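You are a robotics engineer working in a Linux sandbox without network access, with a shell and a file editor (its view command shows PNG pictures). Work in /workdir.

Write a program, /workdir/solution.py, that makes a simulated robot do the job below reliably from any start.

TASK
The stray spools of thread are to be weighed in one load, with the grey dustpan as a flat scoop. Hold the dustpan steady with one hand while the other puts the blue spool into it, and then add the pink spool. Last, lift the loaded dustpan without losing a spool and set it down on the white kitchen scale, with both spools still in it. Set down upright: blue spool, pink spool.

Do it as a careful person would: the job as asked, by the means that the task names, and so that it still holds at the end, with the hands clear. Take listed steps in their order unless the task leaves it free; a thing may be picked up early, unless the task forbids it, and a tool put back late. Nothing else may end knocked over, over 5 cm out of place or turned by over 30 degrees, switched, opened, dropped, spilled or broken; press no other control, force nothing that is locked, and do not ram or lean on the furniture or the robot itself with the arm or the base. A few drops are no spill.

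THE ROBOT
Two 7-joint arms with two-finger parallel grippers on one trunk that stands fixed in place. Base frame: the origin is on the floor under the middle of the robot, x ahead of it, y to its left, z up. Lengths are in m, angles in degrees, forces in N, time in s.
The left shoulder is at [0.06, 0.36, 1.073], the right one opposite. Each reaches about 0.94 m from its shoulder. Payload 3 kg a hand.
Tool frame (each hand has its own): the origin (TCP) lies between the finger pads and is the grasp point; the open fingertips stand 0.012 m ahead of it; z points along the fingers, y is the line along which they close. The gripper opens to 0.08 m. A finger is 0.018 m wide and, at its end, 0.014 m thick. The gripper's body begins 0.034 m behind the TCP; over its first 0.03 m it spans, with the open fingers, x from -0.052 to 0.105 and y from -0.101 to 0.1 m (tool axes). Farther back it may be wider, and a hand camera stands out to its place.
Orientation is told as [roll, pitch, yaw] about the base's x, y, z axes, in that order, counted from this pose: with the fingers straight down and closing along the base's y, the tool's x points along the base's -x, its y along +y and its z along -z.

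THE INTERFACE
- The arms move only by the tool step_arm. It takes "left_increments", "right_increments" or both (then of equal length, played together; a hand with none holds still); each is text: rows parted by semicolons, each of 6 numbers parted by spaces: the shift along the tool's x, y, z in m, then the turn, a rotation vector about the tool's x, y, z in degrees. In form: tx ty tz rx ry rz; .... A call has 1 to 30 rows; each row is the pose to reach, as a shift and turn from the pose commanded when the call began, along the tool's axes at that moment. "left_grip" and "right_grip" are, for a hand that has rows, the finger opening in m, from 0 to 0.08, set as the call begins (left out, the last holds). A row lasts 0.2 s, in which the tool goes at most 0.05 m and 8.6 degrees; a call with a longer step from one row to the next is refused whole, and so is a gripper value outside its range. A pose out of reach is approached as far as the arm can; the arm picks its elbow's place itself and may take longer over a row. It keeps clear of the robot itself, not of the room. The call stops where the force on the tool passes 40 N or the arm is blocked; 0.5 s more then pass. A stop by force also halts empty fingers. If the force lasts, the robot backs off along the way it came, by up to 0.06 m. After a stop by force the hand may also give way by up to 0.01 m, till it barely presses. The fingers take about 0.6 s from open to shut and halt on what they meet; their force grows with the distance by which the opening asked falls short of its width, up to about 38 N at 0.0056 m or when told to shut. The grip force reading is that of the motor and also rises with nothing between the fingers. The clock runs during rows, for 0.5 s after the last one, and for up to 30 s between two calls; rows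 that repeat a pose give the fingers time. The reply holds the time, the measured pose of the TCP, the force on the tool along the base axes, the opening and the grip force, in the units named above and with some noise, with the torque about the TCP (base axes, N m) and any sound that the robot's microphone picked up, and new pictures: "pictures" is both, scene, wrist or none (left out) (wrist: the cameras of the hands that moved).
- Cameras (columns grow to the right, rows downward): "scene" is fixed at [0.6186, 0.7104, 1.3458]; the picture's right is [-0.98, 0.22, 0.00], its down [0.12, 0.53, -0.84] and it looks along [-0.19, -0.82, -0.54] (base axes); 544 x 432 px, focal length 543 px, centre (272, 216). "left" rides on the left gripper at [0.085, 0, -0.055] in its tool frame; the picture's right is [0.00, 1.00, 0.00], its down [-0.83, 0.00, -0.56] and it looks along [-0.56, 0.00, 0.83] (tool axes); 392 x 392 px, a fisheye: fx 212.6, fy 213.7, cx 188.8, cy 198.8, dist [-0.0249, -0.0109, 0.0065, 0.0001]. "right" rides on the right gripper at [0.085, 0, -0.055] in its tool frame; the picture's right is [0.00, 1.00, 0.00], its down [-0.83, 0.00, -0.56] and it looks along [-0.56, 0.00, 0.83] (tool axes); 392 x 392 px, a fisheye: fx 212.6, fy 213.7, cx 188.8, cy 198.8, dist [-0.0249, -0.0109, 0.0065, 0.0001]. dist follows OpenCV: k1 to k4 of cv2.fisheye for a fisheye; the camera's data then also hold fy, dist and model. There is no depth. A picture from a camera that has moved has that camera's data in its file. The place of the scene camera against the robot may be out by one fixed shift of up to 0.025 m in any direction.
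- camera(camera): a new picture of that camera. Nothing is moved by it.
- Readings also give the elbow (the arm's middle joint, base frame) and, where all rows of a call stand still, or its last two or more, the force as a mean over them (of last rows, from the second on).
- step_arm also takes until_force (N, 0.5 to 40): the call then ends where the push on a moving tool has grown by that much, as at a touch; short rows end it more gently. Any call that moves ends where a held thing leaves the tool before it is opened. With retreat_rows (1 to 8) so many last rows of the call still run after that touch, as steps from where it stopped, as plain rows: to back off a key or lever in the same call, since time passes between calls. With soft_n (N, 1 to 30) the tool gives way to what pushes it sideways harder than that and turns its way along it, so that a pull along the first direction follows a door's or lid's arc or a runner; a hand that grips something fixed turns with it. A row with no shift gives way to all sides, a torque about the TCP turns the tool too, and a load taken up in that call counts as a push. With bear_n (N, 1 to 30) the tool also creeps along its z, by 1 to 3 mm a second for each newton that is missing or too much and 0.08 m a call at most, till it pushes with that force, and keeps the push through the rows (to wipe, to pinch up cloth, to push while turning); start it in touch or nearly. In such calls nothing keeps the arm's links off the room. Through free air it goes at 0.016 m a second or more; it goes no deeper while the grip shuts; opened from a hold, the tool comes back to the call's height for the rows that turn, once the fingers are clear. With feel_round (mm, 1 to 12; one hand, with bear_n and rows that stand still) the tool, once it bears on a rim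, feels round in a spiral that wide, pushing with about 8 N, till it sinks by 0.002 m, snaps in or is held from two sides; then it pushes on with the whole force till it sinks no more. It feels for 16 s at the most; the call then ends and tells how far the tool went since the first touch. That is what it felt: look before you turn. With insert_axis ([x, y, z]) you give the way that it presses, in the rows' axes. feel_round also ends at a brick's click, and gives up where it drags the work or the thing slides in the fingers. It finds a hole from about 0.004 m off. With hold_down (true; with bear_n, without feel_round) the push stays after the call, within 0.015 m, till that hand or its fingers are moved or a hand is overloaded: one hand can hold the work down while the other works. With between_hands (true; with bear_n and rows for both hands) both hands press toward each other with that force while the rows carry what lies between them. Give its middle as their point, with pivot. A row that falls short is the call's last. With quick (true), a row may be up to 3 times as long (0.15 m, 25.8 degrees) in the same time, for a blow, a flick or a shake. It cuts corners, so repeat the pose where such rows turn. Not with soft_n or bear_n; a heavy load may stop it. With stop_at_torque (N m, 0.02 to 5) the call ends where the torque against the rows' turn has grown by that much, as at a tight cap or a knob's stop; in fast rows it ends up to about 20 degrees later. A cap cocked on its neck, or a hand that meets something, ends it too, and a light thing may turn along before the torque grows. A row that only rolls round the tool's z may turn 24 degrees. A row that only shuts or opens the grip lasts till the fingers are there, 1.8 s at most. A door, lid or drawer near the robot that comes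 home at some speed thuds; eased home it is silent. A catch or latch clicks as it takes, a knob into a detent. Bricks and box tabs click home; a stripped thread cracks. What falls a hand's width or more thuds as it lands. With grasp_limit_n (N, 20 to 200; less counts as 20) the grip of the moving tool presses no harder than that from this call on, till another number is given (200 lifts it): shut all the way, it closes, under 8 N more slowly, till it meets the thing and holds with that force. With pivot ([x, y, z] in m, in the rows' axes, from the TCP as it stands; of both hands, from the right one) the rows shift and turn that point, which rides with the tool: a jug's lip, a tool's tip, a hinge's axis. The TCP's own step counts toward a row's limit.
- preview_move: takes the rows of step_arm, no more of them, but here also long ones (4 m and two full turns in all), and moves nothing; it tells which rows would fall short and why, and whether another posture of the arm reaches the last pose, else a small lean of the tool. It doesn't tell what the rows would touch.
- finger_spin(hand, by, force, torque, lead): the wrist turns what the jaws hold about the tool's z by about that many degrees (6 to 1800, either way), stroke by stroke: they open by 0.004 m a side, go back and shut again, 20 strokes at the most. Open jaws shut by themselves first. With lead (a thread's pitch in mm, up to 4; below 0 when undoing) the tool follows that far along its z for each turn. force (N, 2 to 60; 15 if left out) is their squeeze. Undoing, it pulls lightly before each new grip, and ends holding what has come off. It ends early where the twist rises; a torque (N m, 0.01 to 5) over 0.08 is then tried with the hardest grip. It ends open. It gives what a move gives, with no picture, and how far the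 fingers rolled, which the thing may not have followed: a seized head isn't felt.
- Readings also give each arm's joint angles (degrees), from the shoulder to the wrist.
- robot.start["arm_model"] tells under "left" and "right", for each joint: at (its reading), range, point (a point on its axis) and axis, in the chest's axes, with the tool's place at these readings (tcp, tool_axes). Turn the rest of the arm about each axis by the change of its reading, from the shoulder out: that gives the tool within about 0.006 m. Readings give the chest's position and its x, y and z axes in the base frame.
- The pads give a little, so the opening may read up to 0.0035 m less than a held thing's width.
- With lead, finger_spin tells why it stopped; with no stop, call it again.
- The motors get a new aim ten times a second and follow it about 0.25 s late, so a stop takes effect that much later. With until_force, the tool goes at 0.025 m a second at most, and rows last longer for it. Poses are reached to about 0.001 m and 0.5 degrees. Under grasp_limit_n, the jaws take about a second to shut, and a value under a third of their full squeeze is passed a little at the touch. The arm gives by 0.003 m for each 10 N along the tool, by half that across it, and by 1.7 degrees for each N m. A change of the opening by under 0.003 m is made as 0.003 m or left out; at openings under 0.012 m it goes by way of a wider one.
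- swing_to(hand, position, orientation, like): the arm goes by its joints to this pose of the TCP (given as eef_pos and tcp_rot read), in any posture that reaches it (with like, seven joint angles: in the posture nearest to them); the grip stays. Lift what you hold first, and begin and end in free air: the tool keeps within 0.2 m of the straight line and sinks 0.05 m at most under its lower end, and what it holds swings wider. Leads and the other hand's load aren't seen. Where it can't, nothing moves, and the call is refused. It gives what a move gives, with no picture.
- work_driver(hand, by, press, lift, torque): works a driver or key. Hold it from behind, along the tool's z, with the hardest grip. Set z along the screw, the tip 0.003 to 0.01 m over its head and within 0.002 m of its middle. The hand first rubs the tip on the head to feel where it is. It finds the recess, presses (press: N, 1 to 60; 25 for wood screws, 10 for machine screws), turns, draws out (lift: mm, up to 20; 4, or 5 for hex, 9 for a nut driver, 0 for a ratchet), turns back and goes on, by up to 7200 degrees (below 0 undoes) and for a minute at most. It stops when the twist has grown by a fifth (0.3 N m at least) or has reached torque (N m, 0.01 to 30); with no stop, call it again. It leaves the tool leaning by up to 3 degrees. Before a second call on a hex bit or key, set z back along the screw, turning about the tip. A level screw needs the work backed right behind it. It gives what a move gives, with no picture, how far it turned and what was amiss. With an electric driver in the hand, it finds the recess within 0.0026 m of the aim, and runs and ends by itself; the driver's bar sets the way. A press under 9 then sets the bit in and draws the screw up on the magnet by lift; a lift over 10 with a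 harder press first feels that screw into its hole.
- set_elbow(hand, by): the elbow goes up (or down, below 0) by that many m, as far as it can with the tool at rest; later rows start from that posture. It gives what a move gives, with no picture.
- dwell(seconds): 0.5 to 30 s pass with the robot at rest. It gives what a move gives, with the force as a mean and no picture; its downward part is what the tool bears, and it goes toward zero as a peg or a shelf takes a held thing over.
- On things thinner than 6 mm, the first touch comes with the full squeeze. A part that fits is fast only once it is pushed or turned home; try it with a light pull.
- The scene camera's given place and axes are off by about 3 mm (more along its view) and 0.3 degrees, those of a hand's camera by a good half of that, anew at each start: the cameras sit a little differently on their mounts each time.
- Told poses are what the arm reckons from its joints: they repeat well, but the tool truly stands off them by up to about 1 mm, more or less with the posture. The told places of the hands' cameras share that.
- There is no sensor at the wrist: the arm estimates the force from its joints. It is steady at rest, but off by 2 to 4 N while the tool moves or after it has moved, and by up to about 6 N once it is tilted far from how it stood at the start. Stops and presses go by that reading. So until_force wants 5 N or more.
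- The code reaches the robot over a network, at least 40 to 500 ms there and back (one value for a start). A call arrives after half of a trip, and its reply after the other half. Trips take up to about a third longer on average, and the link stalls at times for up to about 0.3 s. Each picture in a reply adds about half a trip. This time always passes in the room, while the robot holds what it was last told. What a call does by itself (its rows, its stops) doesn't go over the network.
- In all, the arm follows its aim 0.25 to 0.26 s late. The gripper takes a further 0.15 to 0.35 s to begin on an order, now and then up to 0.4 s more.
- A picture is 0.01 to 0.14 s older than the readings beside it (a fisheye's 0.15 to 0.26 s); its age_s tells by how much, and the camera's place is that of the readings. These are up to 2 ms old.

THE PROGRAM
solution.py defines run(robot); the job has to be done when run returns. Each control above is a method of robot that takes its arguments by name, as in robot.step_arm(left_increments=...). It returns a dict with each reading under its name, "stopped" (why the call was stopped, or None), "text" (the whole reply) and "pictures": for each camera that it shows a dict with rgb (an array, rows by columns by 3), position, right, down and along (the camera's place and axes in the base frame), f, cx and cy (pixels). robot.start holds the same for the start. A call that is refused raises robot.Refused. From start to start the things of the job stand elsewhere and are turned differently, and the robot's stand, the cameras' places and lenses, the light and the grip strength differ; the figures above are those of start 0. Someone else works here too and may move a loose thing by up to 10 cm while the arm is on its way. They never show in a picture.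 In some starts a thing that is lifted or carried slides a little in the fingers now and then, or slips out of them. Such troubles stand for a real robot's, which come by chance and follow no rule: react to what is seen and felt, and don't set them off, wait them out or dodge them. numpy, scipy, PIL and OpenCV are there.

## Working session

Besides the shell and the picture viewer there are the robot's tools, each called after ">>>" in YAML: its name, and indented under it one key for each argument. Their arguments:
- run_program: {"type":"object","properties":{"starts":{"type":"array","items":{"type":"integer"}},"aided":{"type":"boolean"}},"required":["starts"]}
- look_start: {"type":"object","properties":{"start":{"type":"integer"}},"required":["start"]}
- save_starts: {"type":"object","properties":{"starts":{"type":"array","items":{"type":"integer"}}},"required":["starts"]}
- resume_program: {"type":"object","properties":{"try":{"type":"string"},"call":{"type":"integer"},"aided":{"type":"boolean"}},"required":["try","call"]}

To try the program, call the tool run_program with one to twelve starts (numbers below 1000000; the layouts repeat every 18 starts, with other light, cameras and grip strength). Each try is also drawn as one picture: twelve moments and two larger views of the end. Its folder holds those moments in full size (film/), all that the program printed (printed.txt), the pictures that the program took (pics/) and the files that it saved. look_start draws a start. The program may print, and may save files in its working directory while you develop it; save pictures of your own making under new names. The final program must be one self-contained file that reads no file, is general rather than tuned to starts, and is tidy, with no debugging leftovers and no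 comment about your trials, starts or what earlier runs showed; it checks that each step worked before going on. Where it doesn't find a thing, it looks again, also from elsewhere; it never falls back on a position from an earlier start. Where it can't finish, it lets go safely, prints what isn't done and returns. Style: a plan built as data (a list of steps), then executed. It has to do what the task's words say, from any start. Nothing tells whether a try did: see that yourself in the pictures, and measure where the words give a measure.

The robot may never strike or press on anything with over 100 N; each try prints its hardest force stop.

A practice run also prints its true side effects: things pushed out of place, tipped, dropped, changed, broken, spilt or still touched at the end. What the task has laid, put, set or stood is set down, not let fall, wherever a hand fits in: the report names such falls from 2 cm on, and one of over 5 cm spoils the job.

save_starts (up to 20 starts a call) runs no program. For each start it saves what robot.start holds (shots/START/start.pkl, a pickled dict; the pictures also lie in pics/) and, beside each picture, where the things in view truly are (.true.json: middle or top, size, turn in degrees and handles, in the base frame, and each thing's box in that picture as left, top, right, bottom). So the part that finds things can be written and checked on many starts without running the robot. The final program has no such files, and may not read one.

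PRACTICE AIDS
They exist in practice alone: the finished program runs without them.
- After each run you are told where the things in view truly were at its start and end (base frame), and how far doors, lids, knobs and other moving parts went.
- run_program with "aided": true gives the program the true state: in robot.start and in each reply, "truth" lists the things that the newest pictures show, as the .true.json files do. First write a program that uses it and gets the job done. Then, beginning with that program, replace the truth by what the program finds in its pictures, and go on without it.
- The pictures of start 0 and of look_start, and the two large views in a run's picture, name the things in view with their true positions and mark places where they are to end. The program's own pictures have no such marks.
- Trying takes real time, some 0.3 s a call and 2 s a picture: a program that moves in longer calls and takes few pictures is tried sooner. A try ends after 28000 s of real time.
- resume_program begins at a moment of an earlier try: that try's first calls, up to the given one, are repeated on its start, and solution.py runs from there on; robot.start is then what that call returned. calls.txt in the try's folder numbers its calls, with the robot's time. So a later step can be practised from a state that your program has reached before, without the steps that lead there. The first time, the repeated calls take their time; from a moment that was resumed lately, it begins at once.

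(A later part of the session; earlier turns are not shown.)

```bash
cd /workdir; ls; ls dev runs; cat runs/018_start46/trace.txt | head -150
```

```text
dev
pics
runs
shots
solution.py
start0
tmp
dev:
base.py
build.sh
cam.py
cs.py
ds.py
e1.py
e2.py
e3.py
e4.py
e5.py
e6.py
final.py
final_v1.py
lib2.py
mont.py
ov.py
p1.py
p1lib.py
p2.py
s1_geom.py
s2_see.py
s3_arms.py
s4_job.py
sum.py
sum.sh
t1.py
t10.py
t11.py
t2.py
t3.py
t3b.py
t4.py
t5.py
t6.py
t7.py
t8.py
t9.py
tl.py
weak.py
wrap.py
x1.py

runs:
002_start2
003_start2
004_start2
005_start2
006_start2
007_start3
007_start6
008_start0
008_start1
008_start2
008_start8
009_start10
009_start11
009_start12
009_start13
009_start16
009_start4
009_start6
009_start8
010_start2
010_start6
011_start2
011_start6
012_start2
013_start1
014_start10
014_start12
014_start16
014_start4
014_start6
014_start8
015_start6
016_start18
016_start20
016_start21
016_start23
016_start25
016_start27
016_start29
016_start31
016_start32
016_start33
016_start35
016_start37
017_start38
017_start39
017_start40
017_start41
017_start42
017_start43
017_start44
017_start45
017_start46
017_start47
017_start48
017_start49
018_start46
1 t=194.0 survey/look_from/travel l [0.4202, 0.25, 1.0799] [0.1, 0.1, 0.0] op 0.0561 F [3.1, 1.3, 0.6] q [16, -31, 1, 148, 0, 63, 17]  
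2 LOOK#0 left survey/look_from/look
3 t=196.7 survey/look_from/travel r [0.4203, -0.1801, 1.0805] [-0.1, 0.0, 0.1] op 0.0564 F [1.6, 1.8, 0.4] q [26, -26, 1, 144, 0, 62, 26]  
4 LOOK#1 right survey/look_from/look
   SEE pan [0.447, 0.147, 0.74, 0.0, 0.0, -49.788] q [0.84 2.  ] err -3.0 -1.9 yaw 0.2 tilt 0
   SEE scale [0.643, -0.222, 0.74, 0.0, 0.0, 0.081] q [0.98 1.91] err -2.5 -2.4 yaw 0.1 tilt 0
   SEE blue [0.523, 0.123, 0.766, 0.0, 0.0, 0.0] q 0.50  err -4.3 -3.0 tilt 1
   SEE pink [0.506, 0.02, 0.759, -3.453, -89.9, 135.0] q 0.59 LYING err -2.1 -4.6 tilt 90
5 t=200.4 stand_up/take_spool/grip r [0.4199, -0.1802, 1.0803] [0.0, 0.1, 0.2] op 0.0564 F [0.7, 2.2, 0.7] q [26, -26, 1, 144, 0, 62, 26]  
   RIGHTING_MOVE [0.009, 0.506, 0.02, 0.762, 0.0, -25.0, 131.547, 0.042, 0.32, -0.1, 0.762, 0.0, 52.0, 45.0] 
6 t=204.5 stand_up/take_spool/approach/look_from/travel r [0.5457, -0.0238, 0.9] [-0.2, -12.5, 131.4] op 0.0564 F [0.4, 2.0, 2.2] q [24, 22, 9, 117, 13, 45, -109]  
7 LOOK#2 right stand_up/take_spool/approach/look_from/look
   SEE pink [0.506, 0.031, 0.766, 0.0, 0.0, 0.0] q 0.40  err -2.0 6.2 tilt 90
PRINT Trouble: the pink spool isn't as it seemed from afar.
8 t=205.9 let_go/release/grip r [0.5461, -0.0245, 0.8996] [0.0, -12.5, 131.4] op 0.0564 F [0.3, 2.3, 1.7] q [24, 22, 9, 116, 13, 45, -109]  
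9 t=208.4 let_go/travel r [0.4, -0.4002, 1.0205] [-0.1, -0.1, 35.0] op 0.0564 F [0.2, 2.0, -0.1] q [-8, -34, 1, 159, 1, 55, -42]  
10 t=209.3 let_go/release/grip l [0.4201, 0.2498, 1.08] [0.1, 0.1, 0.0] op 0.0561 F [2.1, 1.6, -0.4] q [16, -31, 1, 148, 0, 63, 17]  
11 t=211.3 let_go/travel l [0.4202, 0.48, 1.0397] [0.0, 0.1, 0.0] op 0.0561 F [0.5, 1.1, -0.1] q [-18, -28, -1, 151, 0, 56, -18]  
12 t=213.2 survey/look_from/travel l [0.4196, 0.25, 1.0796] [0.2, 0.0, 0.0] op 0.0561 F [-0.4, -0.4, -0.2] q [16, -31, 1, 148, 0, 63, 17]  
13 LOOK#3 left survey/look_from/look
14 t=215.9 survey/look_from/travel r [0.4196, -0.1801, 1.0799] [-0.2, 0.2, 0.0] op 0.0564 F [0.4, 1.5, 0.6] q [26, -26, 1, 144, 0, 62, 26]  
15 LOOK#4 right survey/look_from/look
   SEE pan [0.447, 0.147, 0.74, 0.0, 0.0, -49.862] q [0.87 2.  ] err -2.6 -2.4 yaw 0.1 tilt 0
   SEE scale [0.644, -0.223, 0.74, 0.0, 0.0, -0.4] q [0.99 1.91] err -1.5 -2.7 yaw -0.4 tilt 0
   SEE blue [0.524, 0.124, 0.766, 0.0, 0.0, 0.0] q 0.50  err -2.7 -2.4 tilt 1
   SEE pink [0.506, 0.021, 0.759, -3.826, -89.9, 135.0] q 0.59 LYING err -1.6 -4.4 tilt 90
16 t=219.3 stand_up/take_spool/grip r [0.4196, -0.1801, 1.0799] [-0.1, 0.2, 0.1] op 0.0564 F [0.5, 1.6, 0.7] q [25, -26, 1, 144, 0, 62, 26]  
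   RIGHTING_MOVE [0.009, 0.506, 0.021, 0.762, 0.0, -25.0, 131.174, 0.042, 0.32, -0.1, 0.762, 0.0, 52.0, 45.0] 
17 t=223.3 stand_up/take_spool/approach/look_from/travel r [0.5455, -0.0249, 0.9002] [-0.2, -12.5, 131.2] op 0.0564 F [0.1, 1.7, 0.8] q [24, 21, 8, 117, 13, 45, -109]  
18 LOOK#5 right stand_up/take_spool/approach/look_from/look
   SEE pink [0.506, 0.032, 0.766, 0.0, 0.0, 0.0] q 0.36  err -2.2 7.0 tilt 90
PRINT Trouble: the pink spool isn't as it seemed from afar.
19 t=224.7 let_go/release/grip r [0.5455, -0.0248, 0.8999] [-0.2, -12.5, 131.1] op 0.0564 F [-0.2, 2.0, 1.1] q [24, 21, 8, 117, 13, 45, -109]  
20 t=227.4 let_go/travel r [0.3998, -0.4004, 1.02] [0.0, 0.0, 35.2] op 0.0564 F [-0.1, 3.0, 0.5] q [-8, -34, 1, 159, 1, 55, -42]  
21 t=228.3 let_go/release/grip l [0.42, 0.2501, 1.08] [0.1, 0.1, 0.0] op 0.0561 F [1.3, -0.7, -1.1] q [16, -31, 1, 148, 0, 63, 17]  
22 t=230.3 let_go/travel l [0.4195, 0.4799, 1.0398] [0.0, 0.1, 0.0] op 0.0561 F [1.6, -0.4, 0.9] q [-18, -28, -1, 151, 0, 56, -18]  
23 t=232.1 survey/look_from/travel l [0.4198, 0.2499, 1.0804] [0.2, 0.0, 0.0] op 0.0561 F [1.3, 0.9, -0.1] q [16, -31, 1, 148, 0, 63, 17]  
24 LOOK#6 left survey/look_from/look
25 t=235.0 survey/look_from/travel r [0.42, -0.18, 1.0798] [-0.1, -0.2, 0.0] op 0.0564 F [0.6, 0.3, 1.2] q [25, -26, 1, 144, 0, 62, 26]  
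26 LOOK#7 right survey/look_from/look
   SEE pan [0.447, 0.147, 0.74, 0.0, 0.0, -49.835] q [0.86 1.98] err -2.8 -1.8 yaw 0.2 tilt 0
   SEE scale [0.643, -0.223, 0.74, 0.0, 0.0, 0.025] q [0.99 1.91] err -1.8 -2.5 yaw 0.0 tilt 0
   SEE blue [0.524, 0.124, 0.766, 0.0, 0.0, 0.0] q 0.50  err -3.0 -1.8 tilt 1
   SEE pink [0.506, 0.021, 0.759, -3.566, -89.9, 135.0] q 0.57 LYING err -1.8 -4.1 tilt 90
27 t=238.6 stand_up/take_spool/grip r [0.4199, -0.1801, 1.0798] [-0.1, -0.1, 0.1] op 0.0564 F [0.6, 0.2, 1.1] q [25, -26, 1, 144, 0, 62, 26]  
   RIGHTING_MOVE [0.009, 0.506, 0.021, 0.762, 0.0, -25.0, 131.434, 0.042, 0.32, -0.1, 0.762, 0.0, 52.0, 45.0] 
28 t=242.7 stand_up/take_spool/approach/look_from/travel r [0.5463, -0.0239, 0.8996] [0.2, -12.6, 131.4] op 0.0564 F [-0.1, 1.5, 2.4] q [24, 22, 9, 116, 13, 45, -109]  
29 LOOK#8 right stand_up/take_spool/approach/look_from/look
   SEE pink [0.506, 0.033, 0.766, 0.0, 0.0, 0.0] q 0.39  err -2.3 8.0 tilt 90
PRINT Trouble: the pink spool isn't as it seemed from afar.
30 t=244.1 let_go/release/grip r [0.5462, -0.0239, 0.8998] [0.2, -12.6, 131.3] op 0.0564 F [-0.6, 1.5, 2.7] q [24, 22, 9, 116, 13, 45, -109]  
31 t=246.7 let_go/travel r [0.3998, -0.4004, 1.0196] [0.1, -0.1, 35.0] op 0.0564 F [-0.5, 2.6, 1.3] q [-8, -34, 1, 159, 1, 55, -42]  
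32 t=247.6 let_go/release/grip l [0.4199, 0.25, 1.0803] [0.1, 0.1, 0.0] op 0.0561 F [-1.1, 1.1, -2.8] q [16, -31, 1, 148, 0, 63, 17]  
33 t=249.4 let_go/travel l [0.4197, 0.4807, 1.0396] [-0.1, 0.1, 0.0] op 0.0561 F [0.6, 0.1, -1.4] q [-18, -28, -1, 151, 0, 56, -18]  
34 t=251.3 survey/look_from/travel l [0.4202, 0.2498, 1.0804] [0.2, 0.0, 0.0] op 0.0561 F [0.0, 1.2, 0.7] q [16, -31, 1, 148, 0, 63, 17]  
35 LOOK#9 left survey/look_from/look
36 t=254.1 survey/look_from/travel r [0.4198, -0.1794, 1.0802] [-0.2, -0.1, 0.1] op 0.0564 F [0.9, 1.3, -0.5] q [25, -26, 1, 144, 0, 62, 26]  
37 LOOK#10 right survey/look_from/look
   SEE pan [0.447, 0.147, 0.74, 0.0, 0.0, -49.793] q [0.87 1.99] err -2.7 -1.9 yaw 0.2 tilt 0
   SEE scale [0.643, -0.222, 0.74, 0.0, 0.0, -0.176] q [0.99 1.91] err -1.7 -2.4 yaw -0.2 tilt 0
   SEE blue [0.524, 0.123, 0.766, 0.0, 0.0, 0.0] q 0.49  err -3.5 -2.7 tilt 1
   SEE pink [0.507, 0.021, 0.759, -2.193, -89.9, 135.0] q 0.58 LYING err -1.4 -4.3 tilt 90
38 t=257.7 stand_up/take_spool/grip r [0.42, -0.1798, 1.0802] [-0.1, -0.1, 0.2] op 0.0564 F [1.1, 1.4, -0.5] q [25, -26, 1, 144, 0, 62, 26]  
   RIGHTING_MOVE [0.009, 0.507, 0.021, 0.762, 0.0, -25.0, 132.807, 0.042, 0.32, -0.1, 0.762, 0.0, 52.0, 45.0] 
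39 t=261.8 stand_up/take_spool/approach/look_from/travel r [0.5474, -0.0236, 0.9002] [0.0, -12.7, 132.8] op 0.0564 F [0.6, 2.8, 1.4] q [23, 22, 10, 116, 12, 46, -110]  
40 LOOK#11 right stand_up/take_spool/approach/look_from/look
   SEE pink [0.506, 0.033, 0.766, 0.0, 0.0, 0.0] q 0.37  err -2.4 7.5 tilt 90
PRINT Trouble: the pink spool isn't as it seemed from afar.
41 t=263.2 let_go/release/grip r [0.5473, -0.0237, 0.9002] [0.0, -12.7, 132.7] op 0.0564 F [0.5, 2.8, 1.5] q [23, 22, 10, 116, 12, 46, -110]  
42 t=265.7 let_go/travel r [0.3997, -0.4004, 1.0196] [0.2, 0.0, 35.1] op 0.0564 F [-0.4, 2.5, 1.4] q [-7, -34, 0, 159, 0, 55, -42]  
43 t=266.6 let_go/release/grip l [0.4201, 0.2499, 1.08] [0.1, 0.1, 0.0] op 0.0561 F [0.8, -0.3, -0.5] q [16, -31, 1, 148, 0, 63, 17]  
44 t=268.4 let_go/travel l [0.4198, 0.4805, 1.0404] [-0.1, 0.1, 0.0] op 0.0561 F [-0.9, 0.3, -0.3] q [-18, -28, -1, 151, 0, 56, -18]  
45 t=270.2 survey/look_from/travel l [0.4203, 0.2496, 1.0797] [0.2, 0.0, 0.0] op 0.0561 F [-0.9, -0.2, -2.1] q [16, -31, 1, 148, 0, 63, 17]  
46 LOOK#12 left survey/look_from/look
47 t=273.0 survey/look_from/travel r [0.4198, -0.1797, 1.08] [0.0, 0.1, 0.1] op 0.0564 F [-0.1, 0.8, 1.2] q [25, -26, 1, 144, 1, 62, 26]  
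48 LOOK#13 right survey/look_from/look
   SEE pan [0.447, 0.147, 0.74, 0.0, 0.0, -49.849] q [0.85 2.  ] err -3.1 -2.1 yaw 0.2 tilt 0
   SEE scale [0.643, -0.223, 0.74, 0.0, 0.0, 0.023] q [0.99 1.91] err -1.7 -2.6 yaw 0.0 tilt 0
   SEE blue [0.523, 0.124, 0.766, 0.0, 0.0, 0.0] q 0.48  err -3.5 -1.9 tilt 1
   SEE pink [0.504, 0.024, 0.758, 35.149, -89.9, 90.0] q 0.56 LYING err -3.9 -0.9 tilt 90
49 t=276.1 stand_up/take_spool/grip r [0.42, -0.1801, 1.08] [0.1, 0.1, 0.1] op 0.0564 F [-0.2, 0.7, 1.1] q [25, -26, 1, 144, 1, 62, 26]  
   RIGHTING_MOVE [0.008, 0.504, 0.024, 0.761, 0.0, -25.0, 125.149, 0.042, 0.32, -0.1, 0.762, 0.0, 52.0, 45.0] 
50 t=278.0 stand_up/take_spool/approach/look_from/travel l [0.4201, 0.4801, 1.0397] [-0.1, 0.1, -0.1] op 0.0561 F [0.6, -0.5, -1.8] q [-18, -28, -1, 151, 0, 56, -18]  
51 t=281.9 stand_up/take_spool/approach/look_from/travel r [0.5388, -0.0244, 0.9] [-0.1, -12.6, 125.2] op 0.0564 F [0.7, 2.5, 2.7] q [22, 20, 10, 119, 13, 42, -103]  
52 LOOK#14 right stand_up/take_spool/approach/look_from/look
   SEE pink [0.512, 0.023, 0.759, -4.861, -89.9, 135.0] q 0.40 LYING err 4.3 -1.7 tilt 90
   RIGHTING_MOVE [0.009, 0.512, 0.023, 0.762, 0.0, -25.0, 130.139, 0.042, 0.32, -0.1, 0.762, 0.0, 52.0, 45.0] 
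53 t=284.5 stand_up/take_spool/approach/reach/move r [0.5118, 0.0223, 0.8136] [0.2, -24.8, 130.0] op 0.0564 F [2.6, 2.6, -0.6] q [18, 34, 18, 115, 24, 38, -116]  
54 LOOK#15 right stand_up/take_spool/approach/look
   SEE pink [0.511, 0.024, 0.759, -6.228, -89.9, 135.0] q 0.54 LYING err 3.1 -0.5 tilt 90
55 t=286.3 stand_up/take_spool/approach/wait r [0.5117, 0.0223, 0.8136] [0.2, -24.7, 130.0] op 0.0564 F [2.6, 2.8, -0.6] q [18, 34, 18, 115, 24, 38, -116]  
56 LOOK#16 right stand_up/take_spool/approach/look
   SEE pink [0.511, 0.025, 0.759, -5.573, -89.9, 135.0] q 0.53 LYING err 2.9 -0.2 tilt 90
57 t=288.0 stand_up/take_spool/grip r [0.5117, 0.0224, 0.8136] [0.2, -24.7, 130.0] op 0.0423 F [2.6, 2.7, -0.5] q [18, 34, 18, 115, 24, 38, -116]  
58 t=291.4 stand_up/take_spool/feel/move r [0.5116, 0.0256, 0.7619] [0.1, -25.2, 129.5] op 0.0423 F [0.6, 0.9, 3.1] q [18, 41, 19, 113, 24, 33, -118]  
59 t=293.1 stand_up/take_spool/close_on/grip r [0.5119, 0.0255, 0.7617] [-0.3, -25.2, 129.7] op 0.0159 F [0.5, 1.5, 3.5] q [18, 41, 19, 113, 24, 33, -118]  
60 t=295.4 stand_up/put_spool/reach/move r [0.5113, 0.0254, 0.8058] [-0.2, -25.2, 129.7] op 0.0159 F [0.3, 2.5, -0.9] q [17, 35, 20, 115, 24, 37, -116]  
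61 t=299.7 stand_up/put_spool/reach/move r [0.4154, -0.0369, 0.8072] [0.0, 13.6, 87.3] op 0.0156 F [2.5, 2.3, 0.6] q [62, 22, -17, 134, -5, 35, -38]  
62 t=303.9 stand_up/put_spool/reach/move r [0.3198, -0.1001, 0.8061] [0.4, 51.8, 45.1] op 0.0156 F [0.9, 2.4, 0.1] q [65, 31, -20, 123, 9, 80, -8]  
63 t=306.8 stand_up/put_spool/feel/move r [0.3201, -0.1, 0.7668] [-0.2, 51.9, 45.1] op 0.0156 F [-0.1, 0.9, 2.9] q [64, 37, -18, 122, 10, 76, -8] STOP stopped in row 10 (right hand): the force on the tool changed by as much as was asked; the commanded pose now lies on the row's line, as far along as the tool got ["stopped in row 10 (right hand): the force on the tool changed by as much as was asked; the commanded pose now lies on the row's line, as far along as the tool got"]
64 t=308.1 stand_up/put_spool/release/grip r [0.3201, -0.1, 0.7668] [-0.2, 51.9, 45.1] op 0.0408 F [-0.4, 1.1, 2.6] q [64, 37, -18, 122, 10, 76, -8]  
65 t=310.9 stand_up/put_spool/rise/move r [0.3202, -0.0994, 0.8999] [-0.2, 51.9, 45.1] op 0.0408 F [1.3, 1.5, 1.1] q [64, 19, -20, 124, 4, 90, -4]  
66 t=313.2 stand_up/look_from/travel r [0.2887, -0.1316, 0.9003] [-0.1, 0.2, 44.8] op 0.0408 F [0.9, 2.9, 0.2] q [44, -20, 1, 170, 0, 30, 0]  
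67 LOOK#17 right stand_up/look_from/look
   SEE pink [0.325, -0.097, 0.762, 0.0, 0.0, 0.0] q 0.58  err 0.1 -2.4 tilt 0
68 t=314.8 hold_pan/straddle_handle/grip l [0.4201, 0.4799, 1.0398] [0.0, 0.1, 0.0] op 0.0501 F [1.9, 2.3, -0.6] q [-18, -28, 0, 151, 0, 56, -18]  
69 t=317.0 hold_pan/straddle_handle/approach/look_from/travel l [0.4143, 0.1846, 0.9694] [0.0, 0.3, -50.0] op 0.0501 F [0.3, 0.7, -1.5] q [26, -17, 0, 154, 0, 44, -24]  
70 LOOK#18 left hold_pan/straddle_handle/approach/look_from/look
   SEE pan [0.442, 0.145, 0.74, 0.0, 0.0, -52.003] q [0.87 0.95] err -2.8 -0.8 yaw -0.0 tilt 0
71 t=320.2 hold_pan/straddle_handle/approach/reach/move l [0.3567, 0.2556, 0.8605] [-0.2, -0.2, -52.0] op 0.0501 F [2.7, -0.1, 0.3] q [23, -12, -4, 172, -2, 20, -32]  
72 LOOK#19 left hold_pan/straddle_handle/approach/look
   SEE pan [0.442, 0.147, 0.74, 0.0, 0.0, -52.061] q [0.83 0.69] err -3.0 0.7 yaw -0.1 tilt 0
73 t=322.3 hold_pan/straddle_handle/approach/wait r [0.2887, -0.1314, 0.9002] [-0.1, 0.3, 44.8] op 0.0408 F [1.5, 2.8, 0.3] q [44, -20, 1, 169, 0, 30, 0]  
74 LOOK#20 left hold_pan/straddle_handle/approach/look
   SEE pan [0.442, 0.147, 0.74, 0.0, 0.0, -52.096] q [0.82 0.7 ] err -3.0 0.6 yaw -0.1 tilt 0
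75 t=327.3 hold_pan/straddle_handle/feel/move l [0.3558, 0.2571, 0.7898] [0.3, -0.1, -52.0] op 0.0501 F [0.1, 0.8, 0.2] q [22, 7, -2, 170, 2, 3, -34]  
76 t=329.1 hold_pan/close_on/grip l [0.3559, 0.257, 0.7899] [0.2, 0.0, -52.0] op 0.0219 F [0.7, 2.3, 2.0] q [22, 7, -2, 170, 3, 3, -34]  
77 t=332.0 hold_pan/check_pan/look_from/travel r [0.5252, 0.0399, 0.9195] [0.0, -0.1, 128.0] op 0.0408 F [0.7, 2.4, 0.1] q [37, 22, 4, 113, -2, 46, -86]  
78 LOOK#21 right hold_pan/check_pan/look_from/look
   SEE pan [0.448, 0.144, 0.74, 0.0, 0.0, -52.116] q [0.81 0.9 ] err 4.4 -0.9 yaw -0.1 tilt 0
79 t=334.1 load/take_spool/grip r [0.5251, 0.04, 0.9199] [-0.1, -0.1, 127.9] op 0.0558 F [1.1, 2.3, 0.0] q [37, 22, 4, 113, -2, 46, -86]  
   LOADING_MOVE [-0.023, 0.523, 0.124, 0.768, 0.0, 0.0, 200.0, 0.056, 0.52, 0.117, 0.768, 0.0, 0.0, 127.884] 
80 t=336.6 load/take_spool/approach/look_from/travel r [0.5799, 0.1451, 0.8997] [-0.1, -0.2, -159.8] op 0.0558 F [1.1, 2.7, 1.3] q [45, 42, -1, 82, 1, 56, -157]  
81 LOOK#22 right load/take_spool/approach/look_from/look
   SEE blue [0.521, 0.121, 0.766, 0.0, 0.0, 0.0] q 0.60  err 1.9 2.8 tilt 1
   LOADING_MOVE [-0.023, 0.521, 0.121, 0.768, 0.0, 0.0, 200.0, 0.056, 0.52, 0.117, 0.768, 0.0, 0.0, 127.884] 
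82 t=339.1 load/take_spool/approach/reach/move r [0.5215, 0.121, 0.821] [0.3, 0.1, -159.9] op 0.0558 F [1.5, 1.3, 1.5] q [46, 40, 0, 100, -1, 41, -153]  
83 LOOK#23 right load/take_spool/approach/look
   SEE blue [0.522, 0.121, 0.766, 0.0, 0.0, 0.0] q 0.61  err 2.9 3.1 tilt 1
84 t=340.7 load/take_spool/approach/wait r [0.5216, 0.121, 0.821] [0.3, 0.1, -159.9] op 0.0558 F [1.6, 1.3, 1.5] q [46, 40, 0, 100, -1, 41, -153]  
85 LOOK#24 right load/take_spool/approach/look
   SEE blue [0.522, 0.121, 0.766, 0.0, 0.0, 0.0] q 0.60  err 2.7 2.9 tilt 1
86 t=344.4 load/take_spool/feel/move r [0.5209, 0.1207, 0.7679] [-0.1, -0.1, -160.5] op 0.0558 F [0.2, 0.9, 0.2] q [47, 46, 0, 98, 1, 36, -154]  
87 t=345.9 load/take_spool/close_on/grip r [0.5208, 0.1207, 0.7681] [-0.1, -0.1, -160.4] op 0.0165 F [0.3, 0.9, 0.9] q [47, 46, 0, 98, 1, 36, -154]  
88 t=347.8 load/put_spool/reach/move r [0.5212, 0.1207, 0.7985] [-0.1, -0.1, -160.5] op 0.0165 F [0.2, 1.3, 2.2] q [46, 42, 0, 99, 0, 39, -154]  
89 t=351.7 load/put_spool/reach/move r [0.52, 0.117, 0.7976] [-0.4, -0.1, 128.3] op 0.0165 F [-0.1, 2.5, 1.6] q [58, 42, -13, 100, 14, 39, -91]  
90 t=353.8 load/put_spool/feel/move r [0.5203, 0.1169, 0.7752] [0.2, 0.0, 127.8] op 0.0165 F [1.9, 1.1, 0.4] q [59, 46, -14, 99, 16, 38, -91] STOP stopped in row 7 (right hand): the force on the tool changed by as much as was asked; the commanded pose now lies on the row's line, as far along as the tool got ["stopped in row 7 (right hand): the force on the tool changed by as much as was asked; the commanded pose now lies on the row's line, as far along as the tool got"]
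91 t=355.1 load/put_spool/release/grip r [0.5195, 0.1177, 0.7752] [0.2, 0.0, 127.8] op 0.0417 F [1.5, 1.0, 0.0] q [59, 46, -14, 99, 16, 38, -91]  
92 t=358.0 load/put_spool/rise/move r [0.5191, 0.1173, 0.8996] [0.2, 0.0, 127.8] op 0.0417 F [1.0, 0.8, 1.2] q [60, 32, -15, 101, 11, 49, -88]  
93 t=359.5 load/check_pan/look_from/travel r [0.5315, 0.0382, 0.9204] [0.0, -0.3, 127.8] op 0.0417 F [0.1, 3.0, -1.5] q [38, 22, 2, 112, -1, 46, -87]  
94 LOOK#25 right load/check_pan/look_from/look
   SEE pan [0.449, 0.143, 0.74, 0.0, 0.0, -51.789] q [0.79 0.89] err 4.7 -2.0 yaw 0.2 tilt 0
   SEE blue [0.521, 0.12, 0.766, 0.0, 0.0, 0.0] q 0.55  err 4.0 0.0 tilt 1
95 t=361.4 load/take_spool/grip r [0.5316, 0.0381, 0.9202] [-0.1, 0.2, 127.9] op 0.0555 F [1.7, 2.3, -2.8] q [39, 22, 2, 112, -1, 46, -87]  
   LOADING_MOVE [-0.028, 0.325, -0.097, 0.764, 0.0, 0.0, 140.0, 0.056, 0.457, 0.067, 0.768, 0.0, 0.0, 128.211] 
96 t=363.6 load/take_spool/approach/look_from/travel r [0.3707, -0.1362, 0.9001] [-0.1, 0.1, 140.0] op 0.0555 F [2.2, 3.0, 1.3] q [34, -9, 2, 159, 1, 30, -105]  
97 LOOK#26 right load/take_spool/approach/look_from/look
   SEE pink [0.329, -0.094, 0.762, 0.0, 0.0, 0.0] q 0.57  err 4.5 0.5 tilt 0
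   LOADING_MOVE [-0.029, 0.329, -0.094, 0.764, 0.0, 0.0, 130.0, 0.056, 0.457, 0.067, 0.768, 0.0, 0.0, 128.211] 
98 t=366.0 load/take_spool/approach/reach/move r [0.329, -0.0941, 0.8165] [0.3, -0.3, 130.1] op 0.0555 F [0.5, 2.0, 0.6] q [38, 7, 6, 159, -2, 14, -84]  
```

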